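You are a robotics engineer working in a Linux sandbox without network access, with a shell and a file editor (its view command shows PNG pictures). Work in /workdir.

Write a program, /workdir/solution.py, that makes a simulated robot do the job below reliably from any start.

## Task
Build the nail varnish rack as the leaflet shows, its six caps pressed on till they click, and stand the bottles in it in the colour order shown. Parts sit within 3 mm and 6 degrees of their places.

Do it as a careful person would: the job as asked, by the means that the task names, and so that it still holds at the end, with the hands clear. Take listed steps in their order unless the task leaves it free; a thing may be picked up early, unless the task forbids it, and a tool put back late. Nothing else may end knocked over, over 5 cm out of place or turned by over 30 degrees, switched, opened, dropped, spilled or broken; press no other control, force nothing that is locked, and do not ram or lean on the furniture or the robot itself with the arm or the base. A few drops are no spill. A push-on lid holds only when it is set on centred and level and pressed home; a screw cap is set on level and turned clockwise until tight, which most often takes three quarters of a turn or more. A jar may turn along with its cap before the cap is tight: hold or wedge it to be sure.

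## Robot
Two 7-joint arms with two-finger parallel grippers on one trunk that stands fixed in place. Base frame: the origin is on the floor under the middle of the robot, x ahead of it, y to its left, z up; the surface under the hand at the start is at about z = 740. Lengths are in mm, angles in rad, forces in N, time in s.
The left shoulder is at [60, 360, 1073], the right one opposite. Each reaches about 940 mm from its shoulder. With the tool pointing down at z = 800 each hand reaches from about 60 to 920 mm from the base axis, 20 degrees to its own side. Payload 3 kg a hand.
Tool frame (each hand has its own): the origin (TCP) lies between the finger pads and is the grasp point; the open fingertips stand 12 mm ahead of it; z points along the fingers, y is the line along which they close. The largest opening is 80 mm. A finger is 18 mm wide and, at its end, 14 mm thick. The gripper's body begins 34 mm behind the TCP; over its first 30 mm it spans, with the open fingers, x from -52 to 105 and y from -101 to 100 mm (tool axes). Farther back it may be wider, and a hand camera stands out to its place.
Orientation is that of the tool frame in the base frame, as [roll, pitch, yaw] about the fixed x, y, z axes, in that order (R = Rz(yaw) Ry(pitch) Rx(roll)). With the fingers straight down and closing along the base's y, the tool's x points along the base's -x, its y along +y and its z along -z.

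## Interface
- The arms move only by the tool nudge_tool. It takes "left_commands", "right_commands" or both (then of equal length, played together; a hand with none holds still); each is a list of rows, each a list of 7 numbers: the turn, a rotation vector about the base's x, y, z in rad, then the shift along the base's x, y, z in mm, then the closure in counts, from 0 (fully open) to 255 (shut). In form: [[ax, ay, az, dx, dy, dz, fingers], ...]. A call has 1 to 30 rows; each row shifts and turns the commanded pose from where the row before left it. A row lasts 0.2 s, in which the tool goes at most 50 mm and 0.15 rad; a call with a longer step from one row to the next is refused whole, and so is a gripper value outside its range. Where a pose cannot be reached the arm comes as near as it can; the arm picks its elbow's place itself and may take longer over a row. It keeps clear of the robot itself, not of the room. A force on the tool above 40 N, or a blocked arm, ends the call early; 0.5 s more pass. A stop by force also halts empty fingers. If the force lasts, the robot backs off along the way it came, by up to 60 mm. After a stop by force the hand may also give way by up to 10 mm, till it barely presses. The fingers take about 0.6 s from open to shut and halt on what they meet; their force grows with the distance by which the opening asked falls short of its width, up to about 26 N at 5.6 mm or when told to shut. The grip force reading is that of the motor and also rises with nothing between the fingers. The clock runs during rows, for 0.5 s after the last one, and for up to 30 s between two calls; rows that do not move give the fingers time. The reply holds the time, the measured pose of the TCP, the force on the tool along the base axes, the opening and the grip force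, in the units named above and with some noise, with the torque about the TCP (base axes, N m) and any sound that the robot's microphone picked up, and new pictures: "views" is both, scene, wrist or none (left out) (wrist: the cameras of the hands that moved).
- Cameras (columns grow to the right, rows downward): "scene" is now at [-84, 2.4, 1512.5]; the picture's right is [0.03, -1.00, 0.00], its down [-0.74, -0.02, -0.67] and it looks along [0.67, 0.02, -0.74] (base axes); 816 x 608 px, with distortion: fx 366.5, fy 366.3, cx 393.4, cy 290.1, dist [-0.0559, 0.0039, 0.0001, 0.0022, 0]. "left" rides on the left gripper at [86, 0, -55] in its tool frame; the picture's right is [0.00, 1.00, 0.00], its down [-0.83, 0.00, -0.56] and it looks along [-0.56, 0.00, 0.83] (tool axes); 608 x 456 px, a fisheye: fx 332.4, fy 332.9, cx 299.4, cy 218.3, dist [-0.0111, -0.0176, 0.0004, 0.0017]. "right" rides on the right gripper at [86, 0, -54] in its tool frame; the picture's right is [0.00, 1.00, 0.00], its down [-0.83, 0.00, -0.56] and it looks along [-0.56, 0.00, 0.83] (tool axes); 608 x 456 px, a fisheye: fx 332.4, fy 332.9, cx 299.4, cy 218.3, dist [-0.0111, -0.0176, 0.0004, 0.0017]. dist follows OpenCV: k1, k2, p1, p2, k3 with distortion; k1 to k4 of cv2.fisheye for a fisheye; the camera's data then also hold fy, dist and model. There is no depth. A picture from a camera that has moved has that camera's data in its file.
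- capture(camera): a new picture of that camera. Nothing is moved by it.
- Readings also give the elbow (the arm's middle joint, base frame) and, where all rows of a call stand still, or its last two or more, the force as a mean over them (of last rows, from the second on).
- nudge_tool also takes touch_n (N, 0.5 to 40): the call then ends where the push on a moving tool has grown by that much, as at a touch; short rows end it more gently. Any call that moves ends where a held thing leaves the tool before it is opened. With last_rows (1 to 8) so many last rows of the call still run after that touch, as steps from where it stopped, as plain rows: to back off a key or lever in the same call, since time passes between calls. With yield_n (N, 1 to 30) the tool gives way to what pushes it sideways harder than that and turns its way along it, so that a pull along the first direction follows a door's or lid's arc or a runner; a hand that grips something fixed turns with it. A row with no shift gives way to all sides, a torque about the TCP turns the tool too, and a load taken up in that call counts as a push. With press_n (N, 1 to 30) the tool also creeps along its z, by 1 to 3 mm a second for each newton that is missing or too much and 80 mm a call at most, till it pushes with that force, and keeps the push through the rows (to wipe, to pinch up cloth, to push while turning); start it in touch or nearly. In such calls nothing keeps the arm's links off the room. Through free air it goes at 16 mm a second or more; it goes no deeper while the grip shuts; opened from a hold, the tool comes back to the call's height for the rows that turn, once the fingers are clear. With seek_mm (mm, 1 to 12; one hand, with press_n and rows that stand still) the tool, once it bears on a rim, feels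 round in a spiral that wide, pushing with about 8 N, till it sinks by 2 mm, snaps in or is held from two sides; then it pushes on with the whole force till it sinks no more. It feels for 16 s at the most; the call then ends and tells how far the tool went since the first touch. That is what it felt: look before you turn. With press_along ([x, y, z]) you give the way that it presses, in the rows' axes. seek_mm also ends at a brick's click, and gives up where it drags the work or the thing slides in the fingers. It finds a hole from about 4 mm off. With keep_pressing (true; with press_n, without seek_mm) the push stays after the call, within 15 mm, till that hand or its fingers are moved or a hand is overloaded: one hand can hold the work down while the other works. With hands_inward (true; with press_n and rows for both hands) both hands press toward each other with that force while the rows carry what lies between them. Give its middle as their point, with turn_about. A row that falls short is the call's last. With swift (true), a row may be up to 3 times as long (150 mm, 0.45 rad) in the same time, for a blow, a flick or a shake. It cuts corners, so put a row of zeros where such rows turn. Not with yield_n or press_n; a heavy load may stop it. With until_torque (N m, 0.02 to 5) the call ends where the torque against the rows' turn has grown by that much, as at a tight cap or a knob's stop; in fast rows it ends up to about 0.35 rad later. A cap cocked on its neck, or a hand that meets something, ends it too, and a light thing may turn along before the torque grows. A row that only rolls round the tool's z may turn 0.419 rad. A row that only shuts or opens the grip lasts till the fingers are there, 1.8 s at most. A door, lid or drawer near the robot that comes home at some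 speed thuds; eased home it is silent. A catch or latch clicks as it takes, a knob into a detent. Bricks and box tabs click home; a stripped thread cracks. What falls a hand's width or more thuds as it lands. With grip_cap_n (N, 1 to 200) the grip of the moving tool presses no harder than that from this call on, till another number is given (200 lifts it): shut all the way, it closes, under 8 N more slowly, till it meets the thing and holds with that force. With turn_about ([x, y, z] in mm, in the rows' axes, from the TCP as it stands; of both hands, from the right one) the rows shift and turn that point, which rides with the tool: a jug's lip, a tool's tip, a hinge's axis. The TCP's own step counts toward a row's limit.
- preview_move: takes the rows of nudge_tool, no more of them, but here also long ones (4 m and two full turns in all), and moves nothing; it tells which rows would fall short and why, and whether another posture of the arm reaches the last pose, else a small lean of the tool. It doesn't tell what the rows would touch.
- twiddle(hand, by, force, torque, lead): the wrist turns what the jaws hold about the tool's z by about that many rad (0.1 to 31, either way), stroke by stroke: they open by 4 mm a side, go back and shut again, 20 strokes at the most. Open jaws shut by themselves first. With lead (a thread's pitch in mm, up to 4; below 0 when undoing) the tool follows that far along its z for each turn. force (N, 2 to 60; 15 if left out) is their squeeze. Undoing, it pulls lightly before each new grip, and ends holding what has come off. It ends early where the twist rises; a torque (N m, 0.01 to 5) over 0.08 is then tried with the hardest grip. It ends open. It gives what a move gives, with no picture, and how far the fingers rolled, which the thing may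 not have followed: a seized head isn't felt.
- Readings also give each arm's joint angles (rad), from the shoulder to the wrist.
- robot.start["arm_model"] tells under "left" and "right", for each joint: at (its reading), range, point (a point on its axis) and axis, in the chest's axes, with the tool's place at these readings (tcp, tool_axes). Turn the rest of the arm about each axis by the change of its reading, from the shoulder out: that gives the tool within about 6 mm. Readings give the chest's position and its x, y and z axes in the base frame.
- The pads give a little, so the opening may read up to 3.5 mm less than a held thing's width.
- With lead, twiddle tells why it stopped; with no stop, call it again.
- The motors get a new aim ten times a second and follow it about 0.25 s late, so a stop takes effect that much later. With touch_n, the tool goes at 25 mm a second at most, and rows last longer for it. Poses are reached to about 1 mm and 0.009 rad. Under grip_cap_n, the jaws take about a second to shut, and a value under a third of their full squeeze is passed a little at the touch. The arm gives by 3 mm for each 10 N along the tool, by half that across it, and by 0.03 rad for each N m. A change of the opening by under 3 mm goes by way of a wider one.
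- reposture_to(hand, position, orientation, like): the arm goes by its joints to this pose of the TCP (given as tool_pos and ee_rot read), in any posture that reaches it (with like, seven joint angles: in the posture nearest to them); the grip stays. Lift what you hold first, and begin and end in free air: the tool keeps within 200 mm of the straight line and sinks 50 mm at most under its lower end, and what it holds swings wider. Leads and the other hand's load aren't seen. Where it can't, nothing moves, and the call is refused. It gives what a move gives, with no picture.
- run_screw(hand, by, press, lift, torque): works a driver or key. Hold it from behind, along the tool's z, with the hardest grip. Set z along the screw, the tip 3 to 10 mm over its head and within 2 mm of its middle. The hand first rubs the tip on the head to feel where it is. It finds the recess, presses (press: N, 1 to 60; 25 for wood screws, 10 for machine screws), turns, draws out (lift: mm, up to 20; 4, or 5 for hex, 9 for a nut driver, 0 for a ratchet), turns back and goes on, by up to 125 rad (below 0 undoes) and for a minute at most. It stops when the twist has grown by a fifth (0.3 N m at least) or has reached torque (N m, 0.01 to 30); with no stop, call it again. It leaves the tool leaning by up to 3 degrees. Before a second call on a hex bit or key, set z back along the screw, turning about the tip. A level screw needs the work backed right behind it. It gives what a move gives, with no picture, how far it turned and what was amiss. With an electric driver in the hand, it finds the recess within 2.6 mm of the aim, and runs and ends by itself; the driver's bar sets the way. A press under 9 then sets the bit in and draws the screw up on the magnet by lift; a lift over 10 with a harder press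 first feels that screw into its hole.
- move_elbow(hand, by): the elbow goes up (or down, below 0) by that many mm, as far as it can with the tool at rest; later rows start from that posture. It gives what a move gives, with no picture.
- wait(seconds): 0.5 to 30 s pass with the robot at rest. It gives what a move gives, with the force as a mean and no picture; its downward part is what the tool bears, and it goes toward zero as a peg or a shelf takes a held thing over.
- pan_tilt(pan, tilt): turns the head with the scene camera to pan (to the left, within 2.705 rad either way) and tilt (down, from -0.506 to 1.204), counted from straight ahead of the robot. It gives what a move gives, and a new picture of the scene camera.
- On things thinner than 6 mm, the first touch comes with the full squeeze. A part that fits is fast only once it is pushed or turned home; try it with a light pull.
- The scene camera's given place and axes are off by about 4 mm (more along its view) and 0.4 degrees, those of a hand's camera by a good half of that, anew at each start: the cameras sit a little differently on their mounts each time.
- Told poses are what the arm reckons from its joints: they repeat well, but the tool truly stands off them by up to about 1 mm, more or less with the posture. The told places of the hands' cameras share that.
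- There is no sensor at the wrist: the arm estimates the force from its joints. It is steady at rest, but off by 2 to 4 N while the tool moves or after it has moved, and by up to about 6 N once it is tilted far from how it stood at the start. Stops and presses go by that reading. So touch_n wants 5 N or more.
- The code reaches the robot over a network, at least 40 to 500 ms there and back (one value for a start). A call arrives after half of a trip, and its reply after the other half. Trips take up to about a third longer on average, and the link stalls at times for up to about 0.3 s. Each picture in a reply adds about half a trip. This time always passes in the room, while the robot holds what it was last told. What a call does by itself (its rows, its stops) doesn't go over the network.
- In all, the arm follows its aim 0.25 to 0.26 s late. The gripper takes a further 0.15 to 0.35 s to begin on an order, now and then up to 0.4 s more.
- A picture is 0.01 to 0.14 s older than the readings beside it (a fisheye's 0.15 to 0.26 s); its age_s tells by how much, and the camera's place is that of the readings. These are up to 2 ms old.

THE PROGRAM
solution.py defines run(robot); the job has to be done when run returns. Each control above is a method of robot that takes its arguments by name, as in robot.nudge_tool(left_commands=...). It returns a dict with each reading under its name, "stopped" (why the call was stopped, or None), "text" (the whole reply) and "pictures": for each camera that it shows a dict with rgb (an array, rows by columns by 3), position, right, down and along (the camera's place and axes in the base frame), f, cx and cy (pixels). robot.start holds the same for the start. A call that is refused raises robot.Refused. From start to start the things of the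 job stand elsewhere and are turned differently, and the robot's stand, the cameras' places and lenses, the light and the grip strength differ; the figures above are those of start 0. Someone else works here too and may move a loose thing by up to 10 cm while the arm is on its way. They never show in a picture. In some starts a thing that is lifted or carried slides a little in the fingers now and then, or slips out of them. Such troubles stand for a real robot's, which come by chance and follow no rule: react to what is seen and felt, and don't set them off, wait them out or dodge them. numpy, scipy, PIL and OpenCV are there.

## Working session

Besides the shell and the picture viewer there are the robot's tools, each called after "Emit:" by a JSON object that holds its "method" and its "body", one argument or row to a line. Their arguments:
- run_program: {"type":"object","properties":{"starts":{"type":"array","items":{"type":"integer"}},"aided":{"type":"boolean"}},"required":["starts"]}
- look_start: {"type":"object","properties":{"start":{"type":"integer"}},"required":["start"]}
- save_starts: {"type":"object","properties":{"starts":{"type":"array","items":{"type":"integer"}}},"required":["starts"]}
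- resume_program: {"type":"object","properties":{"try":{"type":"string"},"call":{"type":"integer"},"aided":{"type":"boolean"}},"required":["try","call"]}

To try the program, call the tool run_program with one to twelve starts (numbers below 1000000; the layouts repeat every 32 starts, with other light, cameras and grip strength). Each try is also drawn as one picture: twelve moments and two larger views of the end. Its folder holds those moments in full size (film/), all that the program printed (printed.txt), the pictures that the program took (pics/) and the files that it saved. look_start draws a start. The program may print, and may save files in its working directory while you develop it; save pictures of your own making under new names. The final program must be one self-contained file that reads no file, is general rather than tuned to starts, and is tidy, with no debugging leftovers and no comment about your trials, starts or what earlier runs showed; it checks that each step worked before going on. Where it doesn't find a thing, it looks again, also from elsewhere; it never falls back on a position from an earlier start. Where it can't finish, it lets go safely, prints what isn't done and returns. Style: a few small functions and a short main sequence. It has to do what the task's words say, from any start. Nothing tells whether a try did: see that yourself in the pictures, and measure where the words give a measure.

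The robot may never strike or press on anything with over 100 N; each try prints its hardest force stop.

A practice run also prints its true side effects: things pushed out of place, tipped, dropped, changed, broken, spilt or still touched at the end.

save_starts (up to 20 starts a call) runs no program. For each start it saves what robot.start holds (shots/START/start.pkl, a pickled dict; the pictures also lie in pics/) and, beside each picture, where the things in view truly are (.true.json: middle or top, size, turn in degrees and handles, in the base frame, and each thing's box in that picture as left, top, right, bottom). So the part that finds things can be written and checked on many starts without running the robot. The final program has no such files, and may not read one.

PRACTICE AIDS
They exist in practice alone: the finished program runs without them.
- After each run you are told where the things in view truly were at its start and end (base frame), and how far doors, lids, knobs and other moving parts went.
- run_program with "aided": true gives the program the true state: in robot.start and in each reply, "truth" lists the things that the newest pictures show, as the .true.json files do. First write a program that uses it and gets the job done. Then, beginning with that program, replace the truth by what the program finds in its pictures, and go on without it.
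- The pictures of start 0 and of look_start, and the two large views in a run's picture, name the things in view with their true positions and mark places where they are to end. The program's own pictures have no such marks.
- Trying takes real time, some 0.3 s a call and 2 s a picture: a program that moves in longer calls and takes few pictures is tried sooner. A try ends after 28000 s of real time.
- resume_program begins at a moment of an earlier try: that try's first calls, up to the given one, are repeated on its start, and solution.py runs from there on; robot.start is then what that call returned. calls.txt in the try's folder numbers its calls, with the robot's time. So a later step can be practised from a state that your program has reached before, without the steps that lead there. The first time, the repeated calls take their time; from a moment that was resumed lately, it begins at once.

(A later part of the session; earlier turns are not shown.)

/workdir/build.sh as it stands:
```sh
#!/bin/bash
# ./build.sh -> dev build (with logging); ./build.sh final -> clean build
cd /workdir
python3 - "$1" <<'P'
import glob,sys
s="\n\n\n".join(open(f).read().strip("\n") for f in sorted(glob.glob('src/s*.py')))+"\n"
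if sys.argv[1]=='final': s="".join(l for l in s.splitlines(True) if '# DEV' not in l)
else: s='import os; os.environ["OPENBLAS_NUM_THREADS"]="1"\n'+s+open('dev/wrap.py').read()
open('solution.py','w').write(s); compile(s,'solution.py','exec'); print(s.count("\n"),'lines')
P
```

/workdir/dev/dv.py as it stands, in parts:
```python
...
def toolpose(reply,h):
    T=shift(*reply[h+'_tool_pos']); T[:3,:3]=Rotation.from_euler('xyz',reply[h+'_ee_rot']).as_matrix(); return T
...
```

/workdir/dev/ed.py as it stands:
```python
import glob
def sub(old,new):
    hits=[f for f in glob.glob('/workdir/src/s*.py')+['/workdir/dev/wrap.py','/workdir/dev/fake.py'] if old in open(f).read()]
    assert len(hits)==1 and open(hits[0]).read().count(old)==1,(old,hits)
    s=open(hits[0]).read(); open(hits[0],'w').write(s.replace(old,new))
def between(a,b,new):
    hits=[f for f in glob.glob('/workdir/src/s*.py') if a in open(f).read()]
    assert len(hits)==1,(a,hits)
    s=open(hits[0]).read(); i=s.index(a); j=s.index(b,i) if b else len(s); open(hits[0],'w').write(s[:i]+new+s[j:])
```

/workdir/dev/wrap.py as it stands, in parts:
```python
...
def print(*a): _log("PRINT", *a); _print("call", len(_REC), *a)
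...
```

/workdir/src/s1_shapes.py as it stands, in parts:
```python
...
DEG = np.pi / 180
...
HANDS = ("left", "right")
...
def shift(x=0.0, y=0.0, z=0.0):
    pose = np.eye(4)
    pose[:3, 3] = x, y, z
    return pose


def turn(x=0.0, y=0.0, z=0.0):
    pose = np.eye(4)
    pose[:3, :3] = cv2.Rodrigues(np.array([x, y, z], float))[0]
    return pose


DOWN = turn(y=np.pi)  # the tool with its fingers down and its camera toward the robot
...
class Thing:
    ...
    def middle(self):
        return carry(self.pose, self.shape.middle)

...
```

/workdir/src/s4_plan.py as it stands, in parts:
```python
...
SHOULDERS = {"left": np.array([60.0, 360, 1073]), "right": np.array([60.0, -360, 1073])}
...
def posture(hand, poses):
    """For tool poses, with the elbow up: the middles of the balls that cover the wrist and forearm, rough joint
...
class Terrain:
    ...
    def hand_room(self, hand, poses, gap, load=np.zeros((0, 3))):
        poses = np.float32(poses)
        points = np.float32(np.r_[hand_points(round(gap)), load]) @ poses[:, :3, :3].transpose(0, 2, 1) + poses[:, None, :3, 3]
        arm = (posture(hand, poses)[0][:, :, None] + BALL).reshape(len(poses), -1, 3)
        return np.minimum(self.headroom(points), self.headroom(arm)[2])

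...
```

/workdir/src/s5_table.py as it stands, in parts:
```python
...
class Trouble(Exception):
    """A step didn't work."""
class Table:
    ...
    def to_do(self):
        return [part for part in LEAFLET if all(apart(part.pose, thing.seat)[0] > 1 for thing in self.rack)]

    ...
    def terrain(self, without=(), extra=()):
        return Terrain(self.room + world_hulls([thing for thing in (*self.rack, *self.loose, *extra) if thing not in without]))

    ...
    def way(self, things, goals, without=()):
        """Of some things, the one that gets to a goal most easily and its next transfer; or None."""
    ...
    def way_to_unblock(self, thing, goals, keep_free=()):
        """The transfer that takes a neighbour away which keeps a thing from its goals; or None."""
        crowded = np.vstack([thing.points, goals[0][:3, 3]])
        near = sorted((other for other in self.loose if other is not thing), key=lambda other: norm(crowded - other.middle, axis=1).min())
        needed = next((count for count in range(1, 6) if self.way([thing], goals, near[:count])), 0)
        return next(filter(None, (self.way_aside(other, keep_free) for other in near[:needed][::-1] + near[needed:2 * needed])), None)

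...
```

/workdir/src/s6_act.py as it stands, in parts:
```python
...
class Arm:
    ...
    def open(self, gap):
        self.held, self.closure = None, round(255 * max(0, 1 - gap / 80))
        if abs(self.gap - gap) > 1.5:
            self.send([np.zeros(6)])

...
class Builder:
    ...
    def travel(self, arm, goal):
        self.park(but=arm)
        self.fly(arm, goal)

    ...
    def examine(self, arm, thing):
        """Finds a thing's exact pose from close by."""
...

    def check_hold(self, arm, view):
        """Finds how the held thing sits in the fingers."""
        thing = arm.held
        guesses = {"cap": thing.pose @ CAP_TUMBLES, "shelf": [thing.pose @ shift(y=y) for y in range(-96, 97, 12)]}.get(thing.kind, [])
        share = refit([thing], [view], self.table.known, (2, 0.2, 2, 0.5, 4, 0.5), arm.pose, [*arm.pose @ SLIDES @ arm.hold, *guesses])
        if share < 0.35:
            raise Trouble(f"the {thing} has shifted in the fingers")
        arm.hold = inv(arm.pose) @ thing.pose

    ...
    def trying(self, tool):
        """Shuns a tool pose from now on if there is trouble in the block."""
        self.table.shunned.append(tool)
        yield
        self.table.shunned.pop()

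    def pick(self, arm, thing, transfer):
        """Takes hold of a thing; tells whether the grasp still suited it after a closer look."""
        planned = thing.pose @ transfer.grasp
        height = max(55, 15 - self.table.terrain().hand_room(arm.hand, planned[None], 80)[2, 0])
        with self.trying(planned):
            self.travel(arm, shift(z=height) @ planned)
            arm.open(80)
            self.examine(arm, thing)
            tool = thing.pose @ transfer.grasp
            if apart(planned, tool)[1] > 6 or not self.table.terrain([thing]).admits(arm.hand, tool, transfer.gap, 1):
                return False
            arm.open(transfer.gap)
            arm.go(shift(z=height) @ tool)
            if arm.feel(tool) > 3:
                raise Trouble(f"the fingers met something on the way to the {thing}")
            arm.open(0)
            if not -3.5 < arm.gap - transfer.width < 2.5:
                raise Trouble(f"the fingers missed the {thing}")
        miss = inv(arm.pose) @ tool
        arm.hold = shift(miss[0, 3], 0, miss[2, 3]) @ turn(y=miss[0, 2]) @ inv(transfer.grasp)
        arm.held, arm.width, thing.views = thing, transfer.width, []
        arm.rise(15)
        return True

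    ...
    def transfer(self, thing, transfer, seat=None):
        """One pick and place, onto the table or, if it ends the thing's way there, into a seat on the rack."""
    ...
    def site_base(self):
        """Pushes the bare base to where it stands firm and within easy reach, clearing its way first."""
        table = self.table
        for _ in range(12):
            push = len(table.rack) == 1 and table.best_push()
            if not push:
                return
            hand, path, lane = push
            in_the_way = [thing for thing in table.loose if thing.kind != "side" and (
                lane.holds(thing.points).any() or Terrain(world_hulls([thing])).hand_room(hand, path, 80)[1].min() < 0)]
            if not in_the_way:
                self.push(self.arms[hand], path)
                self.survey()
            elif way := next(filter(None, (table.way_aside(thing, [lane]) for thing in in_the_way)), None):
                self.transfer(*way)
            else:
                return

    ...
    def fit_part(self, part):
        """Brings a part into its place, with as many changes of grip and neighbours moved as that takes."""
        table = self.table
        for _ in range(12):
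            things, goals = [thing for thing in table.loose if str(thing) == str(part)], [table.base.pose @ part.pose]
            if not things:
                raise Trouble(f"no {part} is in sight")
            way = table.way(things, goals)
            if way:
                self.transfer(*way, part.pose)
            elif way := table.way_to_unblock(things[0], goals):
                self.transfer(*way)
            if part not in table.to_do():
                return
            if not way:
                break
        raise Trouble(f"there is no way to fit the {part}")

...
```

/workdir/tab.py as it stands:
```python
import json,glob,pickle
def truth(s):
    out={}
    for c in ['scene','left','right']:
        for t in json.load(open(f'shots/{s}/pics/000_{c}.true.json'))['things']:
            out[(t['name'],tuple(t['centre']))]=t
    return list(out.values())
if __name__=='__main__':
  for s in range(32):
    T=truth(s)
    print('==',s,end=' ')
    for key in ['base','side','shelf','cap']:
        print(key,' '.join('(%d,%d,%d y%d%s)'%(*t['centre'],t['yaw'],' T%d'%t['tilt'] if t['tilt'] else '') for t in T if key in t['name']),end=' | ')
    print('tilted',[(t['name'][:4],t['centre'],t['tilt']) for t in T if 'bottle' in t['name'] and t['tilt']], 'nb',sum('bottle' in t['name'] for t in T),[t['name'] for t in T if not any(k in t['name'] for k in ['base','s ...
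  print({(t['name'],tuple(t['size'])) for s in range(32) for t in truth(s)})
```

```bash
cd /workdir && cat > /tmp/e.py <<'E'
exec(open('dev/ed.py').read())
sub('''        planned = thing.pose @ transfer.grasp
        height = max(55, 15 - self.table.terrain().hand_room(arm.hand, planned[None], 80)[2, 0])
        with self.trying(planned):
            self.travel(arm, shift(z=height) @ planned)
            arm.open(80)
            self.examine(arm, thing)
''','''        planned = thing.pose @ transfer.grasp
        with self.trying(planned):
            height = self.hover(arm, thing, planned)
''')
sub('''    def check_hold(self, arm, view):''','''    def hover(self, arm, thing, tool):
        """Examines a thing from a safe height over a tool pose; gives that height."""
        height = max(55, 15 - self.table.terrain().hand_room(arm.hand, tool[None], 80)[2, 0])
        self.travel(arm, shift(z=height) @ tool)
        arm.open(80)
        self.examine(arm, thing)
        return height

    def check_hold(self, arm, view):''')
between('''        for _ in range(12):
            things, goals''','''        raise Trouble(f"there is no way to fit the''','''        for attempt in range(12):
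            things, goals = [thing for thing in table.loose if str(thing) == str(part)], [table.base.pose @ part.pose]
            if not things:
                raise Trouble(f"no {part} is in sight")
            if way := table.way(things, goals):
                self.transfer(*way, part.pose)
            elif way := table.way_to_unblock(things[0], goals):
                self.transfer(*way)
            elif attempt < 2:
                arm = self.arms["left" if things[0].middle[1] > 0 else "right"]
                self.hover(arm, things[0], shift(*things[0].middle) @ turn(y=-20 * DEG) @ DOWN)
            else:
                break
            if part not in table.to_do():
                return
''')
E
python3 /tmp/e.py && ./build.sh
```

```text
1483 lines
```

Emit:
{"method": "run_program", "body": {
  "starts": [96,117,119,120,125,102,99,114],
  "aided": true
}}

```text
start 96: the program ran to its end; ended at 999 s after 595 calls; force stops 0; side effects: none; picture: runs/014_start96/film.png
truly, at the start (base frame, mm): rack base middle [688.0, 75.0, 757.0], turned -90.0 degrees; stepped rack side middle [688.0, -78.0, 798.0], turned -90.0 degrees; stepped rack side middle [688.0, -124.0, 798.0], turned -90.0 degrees; rack shelf middle [516.0, 330.0, 752.0], turned 58.0 degrees; red varnish bottle middle [814.0, -123.0, 784.0], turned -36.0 degrees; orange varnish bottle middle [804.0, -66.0, 784.0], turned -87.0 degrees; yellow varnish bottle middle [741.0, -300.0, 784.0], turned 66.0 degrees; rack shelf middle [540.0, 101.0, 752.0], turned -86.0 degrees; green varnish bottle middle [432.0, -101.0, 778.0], turned 106.0 degrees; teal varnish bottle middle [452.0, -67.0, 755.0], turned -112.0 degrees; blue varnish bottle middle [442.0, -198.0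, 778.0], turned -69.0 degrees; rack shelf middle [720.0, 335.0, 752.0], turned -90.0 degrees; purple varnish bottle middle [694.0, -222.0, 784.0], turned -42.0 degrees; pink varnish bottle middle [525.0, -311.0, 784.0], turned -40.0 degrees; white varnish bottle middle [543.0, -156.0, 784.0], turned 87.0 degrees; gold end cap middle [715.0, 574.0, 747.0], turned 163.0 degrees
truly, at the end (base frame, mm): rack base middle [688.0, 75.0, 757.0], turned -90.0 degrees; stepped rack side middle [689.0, 163.0, 808.0], turned -90.0 degrees; stepped rack side middle [689.0, -13.0, 808.0], turned -90.0 degrees; rack shelf middle [735.0, 75.0, 844.0], turned -90.0 degrees; red varnish bottle middle [644.0, 123.0, 824.0], turned 24.0 degrees; orange varnish bottle middle [643.0, 75.0, 824.0], turned -27.0 degrees; yellow varnish bottle middle [643.0, 27.0, 824.0], turned 110.0 degrees; rack shelf middle [643.0, 76.0, 788.0], turned -90.0 degrees; green varnish bottle middle [689.0, 122.0, 852.0], turned 125.0 degrees; teal varnish bottle middle [689.0, 75.0, 852.0], turned 143.0 degrees; blue varnish bottle middle [689.0, 27.0, 852.0], turned -55.0 degrees; rack shelf middle [690.0, 75.0, 816.0], turned -90.0 degrees; purple varnish bottle middle [736.0, 124.0, 880.0], turned -12.0 degrees; pink varnish bottle middle [735.0, 75.0, 880.0], turned -11.0 degrees; white varnish bottle middle [735.0, 27.0, 880.0], turned 105.0 degrees; gold end cap middle [643.0, -13.0, 802.0], turned 148.0 degrees
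call 595 The rack is built and filled.
real 1075 cpu 164

start 117: the program ran to its end; ended at 681 s after 402 calls; force stops 0; side effects: rack cap is still touched; picture: runs/014_start117/film.png
truly, at the start (base frame, mm): rack base middle [730.0, 57.0, 757.0], turned 95.0 degrees; stepped rack side middle [738.0, -78.0, 798.0], turned -90.0 degrees; stepped rack side middle [738.0, -124.0, 798.0], turned -90.0 degrees; rack shelf middle [549.0, 330.0, 752.0], turned -160.0 degrees; red varnish bottle middle [706.0, -340.0, 778.0], turned 168.0 degrees; orange varnish bottle middle [497.0, -200.0, 778.0], turned -125.0 degrees; yellow varnish bottle middle [853.0, 9.0, 784.0], turned -100.0 degrees; rack shelf middle [688.0, 335.0, 752.0], turned -90.0 degrees; green varnish bottle middle [569.0, 12.0, 784.0], turned 11.0 degrees; teal varnish bottle middle [601.0, -39.0, 784.0], turned -168.0 degrees; blue varnish bottle middle [858.0, -294.0, 784.0], turned -66.0 degrees; rack shelf middle [770.0, 335.0, 752.0], turned -90.0 degrees; purple varnish bottle middle [840.0, -392.0, 778.0], turned -104.0 degrees; pink varnish bottle middle [443.0, 10.0, 778.0], turned -24.0 degrees; white varnish bottle middle [938.0, -167.0, 755.0], turned 92.0 degrees; gold end cap middle [739.0, 478.0, 747.0], turned -100.0 degrees
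truly, at the end (base frame, mm): rack base middle [730.0, 57.0, 757.0], turned 95.0 degrees; stepped rack side middle [723.0, 145.0, 808.0], turned -85.0 degrees; stepped rack side middle [739.0, -31.0, 808.0], turned -85.0 degrees; rack shelf middle [686.0, 52.0, 789.0], turned 95.0 degrees; red varnish bottle middle [706.0, -340.0, 778.0], turned 168.0 degrees; orange varnish bottle middle [497.0, -200.0, 778.0], turned -125.0 degrees; yellow varnish bottle middle [458.0, -351.0, 778.0], turned -10.0 degrees; rack shelf middle [732.0, 57.0, 817.0], turned -85.0 degrees; green varnish bottle middle [569.0, 12.0, 784.0], turned 11.0 degrees; teal varnish bottle middle [601.0, -39.0, 784.0], turned -168.0 degrees; blue varnish bottle middle [858.0, -294.0, 784.0], turned -66.0 degrees; rack shelf middle [777.0, 61.0, 845.0], turned -85.0 degrees; purple varnish bottle middle [840.0, -392.0, 778.0], turned -104.0 degrees; pink varnish bottle middle [443.0, 10.0, 778.0], turned -24.0 degrees; white varnish bottle middle [938.0, -167.0, 755.0], turned 92.0 degrees; gold end cap middle [723.0, 145.0, 830.0], turned -170.0 degrees
call 365 Trouble: the gold cap can't be set down as it is held.
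call 370 Trouble: the right arm fell short.
call 374 Trouble: the right arm fell short.
call 378 Trouble: the right arm fell short.
call 382 Trouble: the right arm fell short.
call 386 Trouble: the right arm fell short.
call 394 Not fitted: gold cap, gold cap, red bottle, orange bottle, yellow bottle, green bottle, teal bottle, blue bottle, purple bottle, pink bottle, white bottle
real 790 cpu 118

start 119: the program ran to its end; ended at 1435 s after 707 calls; force stops 0; side effects: none; picture: runs/014_start119/film.png
truly, at the start (base frame, mm): rack base middle [688.0, -75.0, 757.0], turned -90.0 degrees; stepped rack side middle [688.0, -228.0, 798.0], turned -90.0 degrees; stepped rack side middle [688.0, -274.0, 798.0], turned -90.0 degrees; rack shelf middle [464.0, 176.0, 750.0], turned 9.0 degrees; red varnish bottle middle [888.0, -178.0, 755.0], turned -88.0 degrees; orange varnish bottle middle [635.0, -463.0, 784.0], turned -132.0 degrees; yellow varnish bottle middle [665.0, -532.0, 778.0], turned 126.0 degrees; rack shelf middle [619.0, 186.0, 752.0], turned 95.0 degrees; green varnish bottle middle [445.0, -114.0, 755.0], turned -97.0 degrees; teal varnish bottle middle [798.0, -352.0, 784.0], turned 52.0 degrees; blue varnish bottle middle [466.0, -285.0, 778.0], turned 155.0 degrees; rack shelf middle [720.0, 185.0, 752.0], turned -90.0 degrees; purple varnish bottle middle [403.0, -81.0, 778.0], turned -102.0 degrees; pink varnish bottle middle [893.0, -242.0, 755.0], turned -91.0 degrees; white varnish bottle middle [547.0, -248.0, 784.0], turned -105.0 degrees; gold end cap middle [780.0, 258.0, 753.0], turned 49.0 degrees
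truly, at the end (base frame, mm): rack base middle [688.0, -75.0, 757.0], turned -90.0 degrees; stepped rack side middle [689.0, -163.0, 808.0], turned -90.0 degrees; stepped rack side middle [689.0, 13.0, 808.0], turned -90.0 degrees; rack shelf middle [644.0, -76.0, 788.0], turned -90.0 degrees; red varnish bottle middle [643.0, -27.0, 824.0], turned -128.0 degrees; orange varnish bottle middle [644.0, -75.0, 824.0], turned -72.0 degrees; yellow varnish bottle middle [643.0, -124.0, 824.0], turned -175.0 degrees; rack shelf middle [690.0, -75.0, 816.0], turned 90.0 degrees; green varnish bottle middle [689.0, -27.0, 852.0], turned 141.0 degrees; teal varnish bottle middle [689.0, -76.0, 852.0], turned 97.0 degrees; blue varnish bottle middle [689.0, -122.0, 852.0], turned -176.0 degrees; rack shelf middle [736.0, -76.0, 844.0], turned -90.0 degrees; purple varnish bottle middle [735.0, -27.0, 880.0], turned -117.0 degrees; pink varnish bottle middle [736.0, -76.0, 880.0], turned 40.0 degrees; white varnish bottle middle [736.0, -123.0, 880.0], turned -75.0 degrees; gold end cap middle [735.0, 13.0, 858.0], turned 35.0 degrees
call 707 The rack is built and filled.
real 1416 cpu 232

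start 120: the program ran to its end; ended at 1148 s after 673 calls; force stops 0; side effects: none; picture: runs/014_start120/film.png
truly, at the start (base frame, mm): rack base middle [828.0, 36.0, 757.0], turned -3.0 degrees; stepped rack side middle [688.0, -78.0, 798.0], turned -90.0 degrees; stepped rack side middle [688.0, -124.0, 798.0], turned -90.0 degrees; rack shelf middle [521.0, 219.0, 752.0], turned 99.0 degrees; red varnish bottle middle [705.0, -188.0, 784.0], turned 89.0 degrees; orange varnish bottle middle [666.0, -250.0, 784.0], turned 155.0 degrees; yellow varnish bottle middle [811.0, -271.0, 784.0], turned 50.0 degrees; rack shelf middle [638.0, 335.0, 752.0], turned -90.0 degrees; green varnish bottle middle [529.0, -219.0, 784.0], turned 170.0 degrees; teal varnish bottle middle [482.0, 38.0, 778.0], turned 100.0 degrees; blue varnish bottle middle [512.0, -336.0, 778.0], turned 13.0 degrees; rack shelf middle [714.0, 362.0, 752.0], turned -95.0 degrees; purple varnish bottle middle [568.0, 38.0, 784.0], turned -6.0 degrees; pink varnish bottle middle [623.0, -394.0, 778.0], turned -30.0 degrees; white varnish bottle middle [879.0, -122.0, 778.0], turned -117.0 degrees; gold end cap middle [590.0, 232.0, 753.0], turned 81.0 degrees
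truly, at the end (base frame, mm): rack base middle [696.0, 42.0, 757.0], turned -2.0 degrees; stepped rack side middle [784.0, 39.0, 808.0], turned -2.0 degrees; stepped rack side middle [608.0, 45.0, 808.0], turned -2.0 degrees; rack shelf middle [695.0, -4.0, 788.0], turned 178.0 degrees; red varnish bottle middle [645.0, -2.0, 824.0], turned 103.0 degrees; orange varnish bottle middle [694.0, -4.0, 824.0], turned 167.0 degrees; yellow varnish bottle middle [742.0, -6.0, 824.0], turned 78.0 degrees; rack shelf middle [698.0, 88.0, 844.0], turned -2.0 degrees; green varnish bottle middle [648.0, 44.0, 852.0], turned -162.0 degrees; teal varnish bottle middle [697.0, 42.0, 852.0], turned 98.0 degrees; blue varnish bottle middle [745.0, 40.0, 852.0], turned 56.0 degrees; rack shelf middle [697.0, 41.0, 816.0], turned 178.0 degrees; purple varnish bottle middle [650.0, 89.0, 880.0], turned -22.0 degrees; pink varnish bottle middle [697.0, 87.0, 880.0], turned 12.0 degrees; white varnish bottle middle [746.0, 86.0, 880.0], turned -104.0 degrees; gold end cap middle [608.0, 45.0, 830.0], turned -12.0 degrees
call 673 The rack is built and filled.
real 1289 cpu 245

start 125: the program ran to its end; ended at 1767 s after 904 calls; force stops 0; side effects: none; picture: runs/014_start125/film.png
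truly, at the start (base frame, mm): rack base middle [464.0, -10.0, 756.0], turned 9.0 degrees; stepped rack side middle [690.0, -85.0, 798.0], turned -89.0 degrees; stepped rack side middle [691.0, -131.0, 798.0], turned -89.0 degrees; rack shelf middle [554.0, 438.0, 752.0], turned 99.0 degrees; red varnish bottle middle [578.0, -369.0, 778.0], turned -159.0 degrees; orange varnish bottle middle [885.0, -8.0, 755.0], turned -85.0 degrees; yellow varnish bottle middle [642.0, 45.0, 784.0], turned 125.0 degrees; rack shelf middle [630.0, 326.0, 752.0], turned -89.0 degrees; green varnish bottle middle [672.0, -269.0, 784.0], turned 101.0 degrees; teal varnish bottle middle [461.0, -245.0, 755.0], turned 93.0 degrees; blue varnish bottle middle [668.0, -393.0, 778.0], turned -20.0 degrees; rack shelf middle [712.0, 328.0, 752.0], turned -89.0 degrees; purple varnish bottle middle [814.0, -286.0, 784.0], turned -162.0 degrees; pink varnish bottle middle [651.0, -14.0, 784.0], turned 157.0 degrees; white varnish bottle middle [641.0, -190.0, 784.0], turned 42.0 degrees; gold end cap middle [790.0, 167.0, 753.0], turned 112.0 degrees
truly, at the end (base frame, mm): rack base middle [390.0, -24.0, 751.0], turned 9.0 degrees; stepped rack side middle [477.0, -10.0, 802.0], turned -171.0 degrees; stepped rack side middle [304.0, -39.0, 802.0], turned -171.0 degrees; rack shelf middle [391.0, -25.0, 810.0], turned -171.0 degrees; red varnish bottle middle [430.0, 28.0, 818.0], turned -105.0 degrees; orange varnish bottle middle [885.0, -8.0, 755.0], turned -85.0 degrees; yellow varnish bottle middle [642.0, 45.0, 784.0], turned 125.0 degrees; rack shelf middle [398.0, -70.0, 838.0], turned 9.0 degrees; green varnish bottle middle [672.0, -269.0, 784.0], turned 101.0 degrees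; teal varnish bottle middle [461.0, -245.0, 755.0], turned 93.0 degrees; blue varnish bottle middle [668.0, -393.0, 778.0], turned -20.0 degrees; rack shelf middle [384.0, 20.0, 782.0], turned 9.0 degrees; purple varnish bottle middle [814.0, -286.0, 784.0], turned -162.0 degrees; pink varnish bottle middle [706.0, 191.0, 784.0], turned 172.0 degrees; white varnish bottle middle [641.0, -190.0, 784.0], turned 42.0 degrees; gold end cap middle [484.0, -56.0, 852.0], turned -104.0 degrees
call 199 Trouble: the fingers met something on the way to the gold cap.
call 279 Trouble: the cap didn't click.
call 544 Trouble: the right arm fell short.
call 581 Trouble: the right arm fell short.
call 658 Trouble: the right arm fell short.
call 736 Trouble: the right arm fell short.
call 814 Trouble: the right arm fell short.
call 892 Trouble: the right arm fell short.
call 898 Not fitted: orange bottle, yellow bottle, green bottle, teal bottle, blue bottle, purple bottle, pink bottle, white bottle
real 1913 cpu 512

start 102: the program ran to its end; ended at 1119 s after 710 calls; force stops 0; side effects: none; picture: runs/014_start102/film.png
truly, at the start (base frame, mm): rack base middle [662.0, 28.0, 757.0], turned 125.0 degrees; stepped rack side middle [688.0, -128.0, 798.0], turned -90.0 degrees; stepped rack side middle [688.0, -174.0, 798.0], turned -90.0 degrees; rack shelf middle [556.0, 285.0, 752.0], turned -90.0 degrees; red varnish bottle middle [476.0, -41.0, 778.0], turned -95.0 degrees; orange varnish bottle middle [856.0, -153.0, 778.0], turned -97.0 degrees; yellow varnish bottle middle [755.0, -223.0, 784.0], turned -158.0 degrees; rack shelf middle [393.0, 143.0, 746.0], turned -62.0 degrees; green varnish bottle middle [845.0, 36.0, 778.0],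 turned -51.0 degrees; teal varnish bottle middle [709.0, -311.0, 784.0], turned -58.0 degrees; blue varnish bottle middle [795.0, -280.0, 784.0], turned 100.0 degrees; rack shelf middle [720.0, 285.0, 752.0], turned -90.0 degrees; purple varnish bottle middle [792.0, -435.0, 755.0], turned 4.0 degrees; pink varnish bottle middle [694.0, -483.0, 778.0], turned -59.0 degrees; white varnish bottle middle [443.0, -193.0, 778.0], turned -7.0 degrees; gold end cap middle [826.0, 270.0, 750.0], turned 171.0 degrees
truly, at the end (base frame, mm): rack base middle [662.0, 28.0, 757.0], turned 125.0 degrees; stepped rack side middle [712.0, -44.0, 808.0], turned -55.0 degrees; stepped rack side middle [613.0, 101.0, 808.0], turned -55.0 degrees; rack shelf middle [625.0, 2.0, 788.0], turned -55.0 degrees; red varnish bottle middle [598.0, 41.0, 824.0], turned -75.0 degrees; orange varnish bottle middle [624.0, 3.0, 824.0], turned -17.0 degrees; yellow varnish bottle middle [652.0, -37.0, 824.0], turned 177.0 degrees; rack shelf middle [700.0, 54.0, 844.0], turned -55.0 degrees; green varnish bottle middle [636.0, 67.0, 852.0], turned 104.0 degrees; teal varnish bottle middle [664.0, 28.0, 852.0], turned -69.0 degrees; blue varnish bottle middle [690.0, -11.0, 852.0], turned 89.0 degrees; rack shelf middle [663.0, 28.0, 816.0], turned -55.0 degrees; purple varnish bottle middle [674.0, 94.0, 880.0], turned 97.0 degrees; pink varnish bottle middle [700.0, 54.0, 880.0], turned -54.0 degrees; white varnish bottle middle [728.0, 16.0, 880.0], turned -48.0 degrees; gold end cap middle [750.0, -18.0, 858.0], turned 46.0 degrees
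call 386 Trouble: the gold cap won't go in.
call 710 The rack is built and filled.
real 1280 cpu 219

start 99: the program ran to its end; ended at 1381 s after 789 calls; force stops 0; side effects: none; picture: runs/014_start99/film.png
truly, at the start (base frame, mm): rack base middle [521.0, -27.0, 757.0], turned 119.0 degrees; stepped rack side middle [688.0, -178.0, 798.0], turned -90.0 degrees; stepped rack side middle [688.0, -224.0, 798.0], turned -90.0 degrees; rack shelf middle [544.0, 260.0, 752.0], turned -71.0 degrees; red varnish bottle middle [504.0, -426.0, 778.0], turned -27.0 degrees; orange varnish bottle middle [666.0, -310.0, 784.0], turned 78.0 degrees; yellow varnish bottle middle [769.0, -263.0, 784.0], turned -79.0 degrees; rack shelf middle [655.0, 273.0, 752.0], turned -94.0 degrees; green varnish bottle middle [713.0, -439.0, 778.0], turned 31.0 degrees; teal varnish bottle middle [623.0, -402.0, 784.0], turned -26.0 degrees; blue varnish bottle middle [445.0, -214.0, 755.0], turned 88.0 degrees; rack shelf middle [720.0, 235.0, 752.0], turned -90.0 degrees; purple varnish bottle middle [720.0, -335.0, 784.0], turned -44.0 degrees; pink varnish bottle middle [841.0, -214.0, 778.0], turned 121.0 degrees; white varnish bottle middle [809.0, -510.0, 778.0], turned 84.0 degrees; gold end cap middle [803.0, 421.0, 747.0], turned -4.0 degrees
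truly, at the end (base frame, mm): rack base middle [594.0, 12.0, 757.0], turned 119.0 degrees; stepped rack side middle [637.0, -65.0, 808.0], turned -61.0 degrees; stepped rack side middle [551.0, 89.0, 808.0], turned -61.0 degrees; rack shelf middle [554.0, -10.0, 788.0], turned -61.0 degrees; red varnish bottle middle [530.0, 32.0, 824.0], turned 17.0 degrees; orange varnish bottle middle [554.0, -11.0, 824.0], turned 152.0 degrees; yellow varnish bottle middle [577.0, -53.0, 824.0], turned -20.0 degrees; rack shelf middle [634.0, 34.0, 844.0], turned -61.0 degrees; green varnish bottle middle [571.0, 54.0, 852.0], turned 74.0 degrees; teal varnish bottle middle [594.0, 12.0, 852.0], turned 48.0 degrees; blue varnish bottle middle [618.0, -31.0, 852.0], turned 89.0 degrees; rack shelf middle [594.0, 12.0, 816.0], turned -61.0 degrees; purple varnish bottle middle [610.0, 76.0, 880.0], turned 31.0 degrees; pink varnish bottle middle [634.0, 34.0, 880.0], turned -180.0 degrees; white varnish bottle middle [658.0, -7.0, 880.0], turned 173.0 degrees; gold end cap middle [511.0, 66.0, 802.0], turned 25.0 degrees
call 80 Trouble: the base is stuck.
call 118 Trouble: the base is stuck.
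call 302 Trouble: the shelf can't be set down as it is held.
call 789 The rack is built and filled.
real 1427 cpu 248

start 114: the program ran to its end; ended at 1100 s after 682 calls; force stops 0; side effects: none; picture: runs/014_start114/film.png
truly, at the start (base frame, mm): rack base middle [598.0, -63.0, 757.0], turned 159.0 degrees; stepped rack side middle [688.0, -228.0, 798.0], turned -90.0 degrees; stepped rack side middle [688.0, -274.0, 798.0], turned -90.0 degrees; rack shelf middle [556.0, 185.0, 752.0], turned -90.0 degrees; red varnish bottle middle [674.0, -537.0, 755.0], turned -178.0 degrees; orange varnish bottle middle [787.0, -173.0, 784.0], turned -135.0 degrees; yellow varnish bottle middle [935.0, -333.0, 778.0], turned -135.0 degrees; rack shelf middle [627.0, 207.0, 752.0], turned -90.0 degrees; green varnish bottle middle [766.0, -100.0, 784.0], turned 49.0 degrees; teal varnish bottle middle [447.0, -402.0, 755.0], turned 88.0 degrees; blue varnish bottle middle [870.0, -80.0, 778.0], turned 172.0 degrees; rack shelf middle [720.0, 185.0, 752.0], turned -90.0 degrees; purple varnish bottle middle [455.0, -340.0, 755.0], turned 89.0 degrees; pink varnish bottle middle [454.0, -281.0, 755.0], turned -87.0 degrees; white varnish bottle middle [607.0, -535.0, 778.0], turned 122.0 degrees; gold end cap middle [731.0, 328.0, 747.0], turned 175.0 degrees
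truly, at the end (base frame, mm): rack base middle [598.0, -63.0, 757.0], turned 159.0 degrees; stepped rack side middle [681.0, -94.0, 808.0], turned -21.0 degrees; stepped rack side middle [516.0, -31.0, 808.0], turned -21.0 degrees; rack shelf middle [598.0, -62.0, 816.0], turned -21.0 degrees; red varnish bottle middle [537.0, -89.0, 824.0], turned 66.0 degrees; orange varnish bottle middle [581.0, -106.0, 824.0], turned -126.0 degrees; yellow varnish bottle middle [628.0, -123.0, 824.0], turned -21.0 degrees; rack shelf middle [614.0, -19.0, 844.0], turned -21.0 degrees; green varnish bottle middle [554.0, -45.0, 852.0], turned -63.0 degrees; teal varnish bottle middle [599.0, -63.0, 852.0], turned -7.0 degrees; blue varnish bottle middle [644.0, -80.0, 852.0], turned -89.0 degrees; rack shelf middle [582.0, -105.0, 788.0], turned -21.0 degrees; purple varnish bottle middle [570.0, -3.0, 880.0], turned -134.0 degrees; pink varnish bottle middle [615.0, -20.0, 880.0], turned -150.0 degrees; white varnish bottle middle [659.0, -37.0, 880.0], turned 161.0 degrees; gold end cap middle [532.0, 12.0, 858.0], turned -146.0 degrees
call 143 Trouble: the shelf isn't where it was.
call 682 The rack is built and filled.
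real 1178 cpu 194
```

```bash
cd /workdir; grep -c REFUSED runs/014_*/log.txt; awk '$1>=345' runs/014_start117/log.txt | cut -c1-230 | head -50
```

```text
runs/014_start102/log.txt:0
runs/014_start114/log.txt:0
runs/014_start117/log.txt:8
runs/014_start119/log.txt:0
runs/014_start120/log.txt:0
runs/014_start125/log.txt:6
runs/014_start96/log.txt:0
runs/014_start99/log.txt:0
353   fit examine gold cap 1 share 0.62 [-0.8 0.3 -0.7] [-0.1 3.2 0.1] at [565.9 102.5 747.2] T83 
353   fit examine gold cap 1 share 0.76 [-0.1 -0.4 -0.1] [0.8 0.8 0.0] at [565.8 102.1 747.0] T82 
353   fit examine gold cap 1 share 0.76 [-0.0 -0.0 -0.0] [0.0 -0.0 0.0] at [565.8 102.1 747.0] T82 
365   fit check_hold gold cap 1 share 0.64 [2.2 -0.1 -1.6] [0.4 5.9 -0.6] at [767.2 146.7 874.6] T6 
365   fit aim base 10 share 0.55 [0.2 1.3 -0.2] [-0.0 0.0 -0.2] at [732.1 58.4 745.9] T0 ERR [2.1 1.3 -0.1] T0 yaw +0.1
365 PRINT Trouble: the gold cap can't be set down as it is held.
365 build 
367 REFUSED reposture_to [491.7149124576582, 125.55825373409151, 901.989111328125] it found no way there; nothing moved
368     > right hand out of reach, approached as far as the arm can: row 5 (row 5: joint 6 at its end (1 is at the shoulder); short by 11.0 mm and 0.0 rad)
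369     > right hand out of reach, approached as far as the arm can: row 1 (row 1: joint 6 at its end (1 is at the shoulder); short by 22.0 mm and 0.0 rad)
370     > right hand out of reach, approached as far as the arm can: row 1 (row 1: joint 6 at its end (1 is at the shoulder); short by 21.0 mm and 0.0 rad)
370 PRINT Trouble: the right arm fell short.
370 build 
371 REFUSED reposture_to [491.71648448750506, 125.55603014075842, 827.6354736328125] it found no way there; nothing moved
372     > right hand out of reach, approached as far as the arm can: row 1 (row 1: joint 6 at its end (1 is at the shoulder); short by 9.0 mm and 0.0 rad)
373     > right hand out of reach, approached as far as the arm can: row 1 (row 1: joint 6 at its end (1 is at the shoulder); short by 21.0 mm and 0.0 rad)
374     > right hand out of reach, approached as far as the arm can: row 1 (row 1: joint 6 at its end (1 is at the shoulder); short by 20.0 mm and 0.0 rad)
374 PRINT Trouble: the right arm fell short.
374 build 
375 REFUSED reposture_to [491.69251424627237, 125.590118054626, 822.8358600648759] it found no way there; nothing moved
376     > right hand out of reach, approached as far as the arm can: row 1 (row 1: joint 6 at its end (1 is at the shoulder); short by 9.0 mm and 0.0 rad)
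377     > right hand out of reach, approached as far as the arm can: row 1 (row 1: joint 6 at its end (1 is at the shoulder); short by 20.0 mm and 0.0 rad)
378     > right hand out of reach, approached as far as the arm can: row 1 (row 1: joint 6 at its end (1 is at the shoulder); short by 20.0 mm and 0.0 rad)
378 PRINT Trouble: the right arm fell short.
378 build 
379 REFUSED reposture_to [491.67600561627444, 125.61382509010208, 822.8358600648758] it found no way there; nothing moved
380     > right hand out of reach, approached as far as the arm can: row 1 (row 1: joint 6 at its end (1 is at the shoulder); short by 8.0 mm and 0.0 rad)
381     > right hand out of reach, approached as far as the arm can: row 1 (row 1: joint 6 at its end (1 is at the shoulder); short by 20.0 mm and 0.0 rad)
382     > right hand out of reach, approached as far as the arm can: row 1 (row 1: joint 6 at its end (1 is at the shoulder); short by 18.0 mm and 0.0 rad)
382 PRINT Trouble: the right arm fell short.
382 build 
383 REFUSED reposture_to [491.6386078593325, 125.66824223458116, 822.8358600648759] it found no way there; nothing moved
384     > right hand out of reach, approached as far as the arm can: row 1 (row 1: joint 6 at its end (1 is at the shoulder); short by 8.0 mm and 0.0 rad)
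385     > right hand out of reach, approached as far as the arm can: row 1 (row 1: joint 6 at its end (1 is at the shoulder); short by 19.0 mm and 0.0 rad)
386     > right hand out of reach, approached as far as the arm can: row 1 (row 1: joint 6 at its end (1 is at the shoulder); short by 18.0 mm and 0.0 rad)
386 PRINT Trouble: the right arm fell short.
387 REFUSED reposture_to [491.63253909673443, 125.67716794786134, 822.8358600648759] it found no way there; nothing moved
388     > right hand out of reach, approached as far as the arm can: row 1 (row 1: joint 6 at its end (1 is at the shoulder); short by 8.0 mm and 0.0 rad)
389     > right hand out of reach, approached as far as the arm can: row 1 (row 1: joint 6 at its end (1 is at the shoulder); short by 18.0 mm and 0.0 rad)
390     > right hand out of reach, approached as far as the arm can: row 1 (row 1: joint 6 at its end (1 is at the shoulder); short by 18.0 mm and 0.0 rad)
390 REFUSED reposture_to [471.42499999999995, 7.3500000000000085, 931.95] it found no way there; nothing moved
391 REFUSED reposture_to [440.95, -115.1, 981.3] it found no way there; nothing moved
394 PRINT Not fitted: gold cap, gold cap, red bottle, orange bottle, yellow bottle, green bottle, teal bottle, blue bottle, purple bottle, pink bottle, white bottle
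```

```bash
cd /workdir && grep -vE "^[0-9]+ +(fit (check_hold|aim|check_seat|examine)|> touch|lower)" runs/014_start125/log.txt | cut -c1-210 | head -70
```

```text
0 build 
5   fit find_mat mat 1 share 0.53 [3.5 -19.0 -0.0] [-0.0 0.0 1.1] at [646.5 59.0 740.0] T0 
29 update 8 views
29   fit find_mat mat 1 share 0.57 [5.2 0.8 -0.0] [0.0 0.0 1.6] at [666.2 63.8 740.0] T0 
29   fit find_rack base 1 share 0.68 [-186.1 -9.0 4.5] [-1.5 -1.6 99.1] at [464.3 -8.9 744.5] T2 ERR [-0.1 1.0 -0.5] T2 yaw +0.1
29   update rack 1 missing []: base 464,-9,756 T2 0.68; shelf 629,327,751 0.71; shelf 712,329,752 0.67; shelf 553,438,752 0.75; side 690,-84,798 0.64; side 692,-130,798 0.68; red 579,-368,777 0.81; orange 885,-
29 push left [406.6 -18.2 769.2] tilt 0 yaw 9 -> [317.7 -32.4 769.2] tilt 0 yaw 9
65 update 8 views
65   fit find_rack base 1 share 0.67 [5.1 -1.7 -0.2] [0.1 -0.4 0.3] at [390.1 -23.3 739.8] T0 ERR [0.0 0.6 -0.2] T0 yaw +0.4
65   update rack 1 missing []: base 390,-23,751 0.67; shelf 629,326,751 0.74; shelf 711,329,751 0.78; shelf 552,438,753 0.76; side 691,-130,798 0.65; red 579,-368,777 0.85; orange 885,-7,755 T90 0.65; yellow 64
65 transfer side left SEAT cost 3.9 w10 [721.7 -83.7 826.0] tilt 20 yaw 1 -> [481.4 -40.3 830.1] tilt 20 yaw -81
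98 transfer side right SEAT cost 3.6 w10 [723.5 -129.5 826.0] tilt -10 yaw -178 -> [307.8 -70.9 829.4] tilt -10 yaw 100
122 transfer shelf left SEAT cost 3.1 w44 [711.3 328.7 758.9] tilt 0 yaw -88 -> [382.6 22.4 788.4] tilt 0 yaw 9
145 transfer shelf left SEAT cost 3.1 w44 [552.2 437.8 760.6] tilt 0 yaw -81 -> [390.6 -25.1 816.4] tilt 0 yaw 10
167 transfer shelf left SEAT cost 3.9 w44 [629.4 326.4 761.4] tilt -0 yaw -88 -> [398.0 -70.0 846.8] tilt 0 yaw 9
190 transfer gold cap left SEAT cost 3.0 w16 [789.5 168.1 759.7] tilt 0 yaw -15 -> [470.3 35.4 802.2] tilt -0 yaw -81
199 PRINT Trouble: the fingers met something on the way to the gold cap.
199 build 
229 update 8 views
229   fit find_rack base 6 share 0.55 [-0.4 -0.5 0.7] [-0.6 0.2 -0.1] at [391.0 -24.9 739.4] T1 ERR [1.0 -0.9 -0.6] T0 yaw +0.4
229   update rack 6 missing []: base 391,-25,750 0.55; red 579,-369,777 0.83; orange 885,-7,755 T90 0.64; yellow 642,45,784 0.75; green 673,-268,784 0.77; teal 462,-244,754 T90 0.82; blue 670,-393,777 0.80; pur
229 transfer gold cap left SEAT cost 3.0 w16 [631.2 495.5 753.4] tilt -0 yaw 15 -> [470.3 35.3 801.9] tilt 1 yaw -81
251     > heard: snap
254 transfer gold cap left SEAT cost 3.0 w16 [573.0 300.5 759.6] tilt -0 yaw -0 -> [296.2 5.0 801.1] tilt 0 yaw -81
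279 PRINT Trouble: the cap didn't click.
279 build 
315 update 8 views
315   fit find_rack base 7 share 0.54 [-0.6 0.7 0.4] [-0.0 -0.0 -0.1] at [391.0 -25.0 739.7] T0 ERR [1.0 -1.0 -0.3] T0 yaw +0.4
315   update rack 7 missing []: base 391,-25,751 0.54; red 579,-368,777 0.86; orange 885,-7,755 T90 0.69; yellow 642,45,784 0.71; green 673,-268,783 0.77; teal 462,-244,754 T90 0.79; blue 670,-392,777 0.69; pur
315 transfer gold cap right SEAT cost 4.3 w16 [725.2 -13.1 765.6] tilt -10 yaw -45 -> [295.7 8.5 807.1] tilt -10 yaw 114
336     > heard: snap
339 transfer gold cap left SEAT cost 3.0 w16 [565.6 160.6 759.7] tilt 0 yaw -15 -> [477.4 -9.7 830.0] tilt 0 yaw -81
363     > heard: snap
366 transfer gold cap left SEAT cost 3.2 w16 [729.7 172.4 759.8] tilt 0 yaw -15 -> [303.5 -39.3 829.8] tilt 0 yaw -81
386     > heard: snap
389 transfer gold cap left SEAT cost 3.5 w16 [819.2 444.6 755.9] tilt 10 yaw 0 -> [483.4 -54.1 861.2] tilt 10 yaw -35
396 transfer gold cap left SEAT cost 3.6 w16 [789.3 166.3 762.3] tilt -10 yaw -105 -> [486.0 -54.0 861.2] tilt -10 yaw 39
417     > heard: snap
420 transfer gold cap left relay cost 13.2 w16 [818.9 444.4 756.5] tilt 14 yaw 6 -> [696.0 170.0 764.4] tilt 0 yaw 45
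442 transfer gold cap left relay cost 9.5 w16 [696.4 172.2 762.5] tilt 27 yaw -135 -> [440.5 185.5 756.2] tilt -42 yaw -45
466 transfer gold cap left SEAT cost 3.6 w16 [437.1 188.8 754.0] tilt 0 yaw -30 -> [311.4 -84.4 858.8] tilt 0 yaw -66
485     > heard: snap
488 transfer red bottle right SEAT cost 3.0 w18 [579.1 -368.0 796.3] tilt 0 yaw -0 -> [430.2 28.8 835.9] tilt -0 yaw 54
511 transfer pink bottle left aside cost 3.0 w18 [651.9 -13.0 803.6] tilt -0 yaw -30 -> [706.0 190.0 803.0] tilt 0 yaw -15
541 REFUSED reposture_to [885.1295071697168, -7.037758161799983, 860.7336570605014] it found no way there; nothing moved
542     > right hand out of reach, approached as far as the arm can: row 6 (row 6: the arm is stretched; short by 13.0 mm and 0.0 rad)
543     > right hand out of reach, approached as far as the arm can: row 1 (row 1: the arm is stretched; short by 21.0 mm and 0.0 rad)
544     > right hand out of reach, approached as far as the arm can: row 1 (row 1: the arm is stretched; short by 22.0 mm and 0.0 rad)
544 PRINT Trouble: the right arm fell short.
544 build 
576 update 8 views
576   fit find_rack base 13 share 0.52 [0.0 0.3 -0.3] [-0.1 -0.0 -0.1] at [390.9 -24.7 739.3] T0 ERR [0.9 -0.6 -0.7] T0 yaw +0.3
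576   update rack 13 missing []: base 391,-25,750 0.52; orange 885,-7,755 T90 0.70; yellow 642,45,784 0.80; green 673,-268,783 0.75; teal 461,-244,754 T90 0.81; blue 670,-393,777 0.74; purple 816,-286,783 0.82;
578 REFUSED reposture_to [885.1280438917433, -7.251770392227005, 858.3361607339987] it found no way there; nothing moved
579     > right hand out of reach, approached as far as the arm can: row 4 (row 4: the arm is stretched; short by 24.0 mm and 0.017 rad)
580     > right hand out of reach, approached as far as the arm can: row 1 (row 1: the arm is stretched; short by 18.0 mm and 0.0 rad)
581     > right hand out of reach, approached as far as the arm can: row 1 (row 1: the arm is stretched; short by 16.0 mm and 0.0 rad)
581 PRINT Trouble: the right arm fell short.
581 build 
611 update 8 views
611   fit find_rack base 13 share 0.55 [-0.1 0.1 0.2] [0.2 0.1 0.1] at [390.8 -24.6 739.5] T0 ERR [0.8 -0.6 -0.5] T0 yaw +0.3
611   update rack 13 missing []: base 391,-25,750 0.55; orange 885,-7,755 T90 0.65; yellow 642,45,784 0.73; green 673,-268,783 0.82; teal 461,-245,754 T90 0.78; blue 670,-393,777 0.80; purple 815,-285,783 0.83;
653 update 20 views
653   fit find_rack base 13 share 0.52 [-0.1 -0.1 0.2] [-0.0 -0.0 -0.1] at [390.7 -24.7 739.7] T0 ERR [0.7 -0.7 -0.3] T0 yaw +0.2
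653   update rack 13 missing []: base 391,-25,751 0.58; orange 885,-7,755 T90 0.69; yellow 642,45,784 0.77; green 672,-269,784 0.77; teal 461,-245,754 T90 0.69; blue 669,-393,777 0.69; purple 814,-285,785 0.73;
655 REFUSED reposture_to [884.9037520215356, -7.002831295702718, 865.3408225531036] it found no way there; nothing moved
656     > right hand out of reach, approached as far as the arm can: row 5 (row 5: the arm is stretched; short by 14.0 mm and 0.052 rad)
657     > right hand out of reach, approached as far as the arm can: row 1 (row 1: the arm is stretched; short by 22.0 mm and 0.035 rad)
658     > right hand out of reach, approached as far as the arm can: row 1 (row 1: the arm is stretched; short by 22.0 mm and 0.035 rad)
658 PRINT Trouble: the right arm fell short.
```

```bash
cd /workdir && cat dev/fk.py; cat > /tmp/t2.py <<'E'
exec(open('dev/dv.py').read())
D={h:[] for h in HANDS}
for run in sorted(glob.glob('runs/014_*')):
    start,rec=pickle.load(open(run+'/rec.pkl','rb'))
    for name,k,r in rec:
        if name=='capture': continue
        h=k.get('hand') or ('left' if 'left_commands' in k else 'right')
        D[h].append((toolpose(r,h),np.array(r[h+'_joint angles']),r[h+'_elbow'],name=='reposture_to'))
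for h in HANDS:
    m=start['arm_model'][h]
    print(h,[ (np.round(j['range'],2).tolist()) for j in m['joints']] if 'joints' in m else m)
    T=np.array([d[0] for d in D[h]]); q=np.array([d[1] for d in D[h]]); e=np.array([d[2] for d in D[h]])
    j=posture(h,T)[1]; j[:,::2]*=-np.sign(SHOULDERS[h][1])
    print('q min',q.min(0),'\nq max',q.max(0)); print('err',np.percentile(q-j,[0,1,50,99,100],axis=0)); print('elbow',e.min(0),e.max(0))
E
python3 /tmp/t2.py; awk '$1>=300 && $1<=353' runs/014_start117/log.txt | grep -E "transfer|examine" | cut -c1-200
```

```text
def fk(m,q):
    T=np.eye(4)
    for a,p,d in zip(m['axis'],m['point'],np.array(q)-m['at']):
        T=T@shift(*p)@turn(*np.array(a)*d)@shift(*-np.array(p))
    H=shift(*m['tcp']); H[:3,:3]=np.transpose(m['tool_axes'])
    return shift(z=1073.1)@T@H
left {'at': [0.46496, 0.27, 0.07994, 1.73625, -0.02356, 1.13603, 0.5524], 'range': [[-2.86234, 2.86234], [-1.72788, 1.72788], [-2.86234, 2.86234], [0.10472, 3.03687], [-2.86234, 2.86234], [-0.57596, 3.12414], [-3.64774, 2.07694]], 'point': [[60.0, 360.0, 0.0], [60.0, 360.0, 0.0], [135.4, 322.2, 304.5], [203.2, 280.8, 282.6], [530.4, 81.6, 195.8], [530.4, 81.6, 195.8], [605.4, 35.4, 88.8]], 'axis': [[0.0, 0.0, -1.0], [0.4483, 0.8939, 0.0], [-0.2385, 0.1196, -0.9638], [0.5157, 0.8565, -0.0213], [-0.7724, 0.4756, 0.421], [0.5243, 0.8515, 0.0], [-0.0002, 0.0001, 1.0]], 'slides': [False, False, False, False, False, False, False], 'tcp': [605.4, 35.4, -11.2], 'tool_axes': [[-1.0, -0.0005, -0.0002], [-0.0005, 1.0, -0.0001], [0.0002, -0.0001, -1.0]]}
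q min [-0.32 -1.39 -2.    0.8  -2.61 -0.29 -3.16] 
q max [2.35 1.24 0.48 2.88 0.77 1.68 1.91]
err [[-0.72 -1.82 -2.   -0.16 -0.83 -0.17 -0.23]
 [-0.17 -0.   -0.36 -0.03 -0.07 -0.   -0.2 ]
 [-0.    0.    0.   -0.   -0.    0.    0.  ]
 [ 0.25  0.03  0.21  0.    0.09  0.07  0.25]
 [ 1.7   0.26  0.48  0.03  0.95  1.51  1.03]]
elbow [ -95.1  132.9 1096.1] [ 380.1  566.7 1400.1]
right {'at': [0.06423, -0.44331, 0.07976, 2.54382, 0.04136, 1.04091, 0.11641], 'range': [[-2.86234, 2.86234], [-1.72788, 1.72788], [-2.86234, 2.86234], [0.10472, 3.03687], [-2.86234, 2.86234], [-0.57596, 3.12414], [-3.64774, 2.07694]], 'point': [[60.0, -360.0, 0.0], [60.0, -360.0, 0.0], [-75.3, -368.7, 285.5], [-1.5, -357.4, 320.7], [368.5, -310.9, 197.5], [368.5, -310.9, 197.5], [455.8, -300.6, 90.4]], 'axis': [[0.0, 0.0, 1.0], [-0.0642, 0.9979, 0.0], [-0.428, -0.0275, 0.9033], [-0.1358, 0.9901, -0.0342], [0.8567, 0.1001, -0.5061], [-0.1152, 0.9933, 0.0014], [-0.0009, 0.0013, -1.0]], 'slides': [False, False, False, False, False, False, False], 'tcp': [455.7, -300.4, -9.6], 'tool_axes': [[-1.0, 0.001, 0.0009], [0.001, 1.0, 0.0013], [-0.0009, 0.0013, -1.0]]}
q min [-0.41 -0.75 -1.99  0.41 -1.16 -0.58 -3.12] 
q max [2.71 1.38 0.47 2.88 1.25 1.48 1.76]
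err [[-0.28 -0.02 -1.99 -0.12 -1.79 -0.45 -0.89]
 [-0.15 -0.   -0.63 -0.05 -0.15 -0.42 -0.37]
 [-0.    0.    0.01 -0.   -0.    0.    0.  ]
 [ 0.65  0.15  0.19  0.01  2.48  0.11  0.28]
 [ 2.14  0.77  0.47  0.03  2.58  0.29  0.49]]
elbow [ -95.1 -470.1 1052. ] [ 386.   -95.8 1400.3]
334 transfer gold cap left SEAT cost 4.0 w16 [559.0 102.0 759.7] tilt -3 yaw 150 -> [771.3 149.4 867.5] tilt -10 yaw 20
341   fit examine gold cap 1 share 0.47 [0.5 -0.4 -1.5] [7.7 1.0 -0.9] at [559.3 103.1 742.0] T14 
341   fit examine gold cap 1 share 0.65 [-0.3 0.3 -0.0] [-0.1 -90.2 -18.0] at [566.7 102.2 748.3] T86 
341   fit examine gold cap 1 share 0.65 [-0.0 0.0 -0.0] [-0.0 0.0 0.0] at [566.7 102.2 748.3] T86 
341 transfer gold cap right SEAT cost 11.2 w16 [551.8 101.6 759.6] tilt -36 yaw -178 -> [761.3 142.9 866.8] tilt 50 yaw 35
353   fit examine gold cap 1 share 0.62 [-0.8 0.3 -0.7] [-0.1 3.2 0.1] at [565.9 102.5 747.2] T83 
353   fit examine gold cap 1 share 0.76 [-0.1 -0.4 -0.1] [0.8 0.8 0.0] at [565.8 102.1 747.0] T82 
353   fit examine gold cap 1 share 0.76 [-0.0 -0.0 -0.0] [0.0 -0.0 0.0] at [565.8 102.1 747.0] T82 
```

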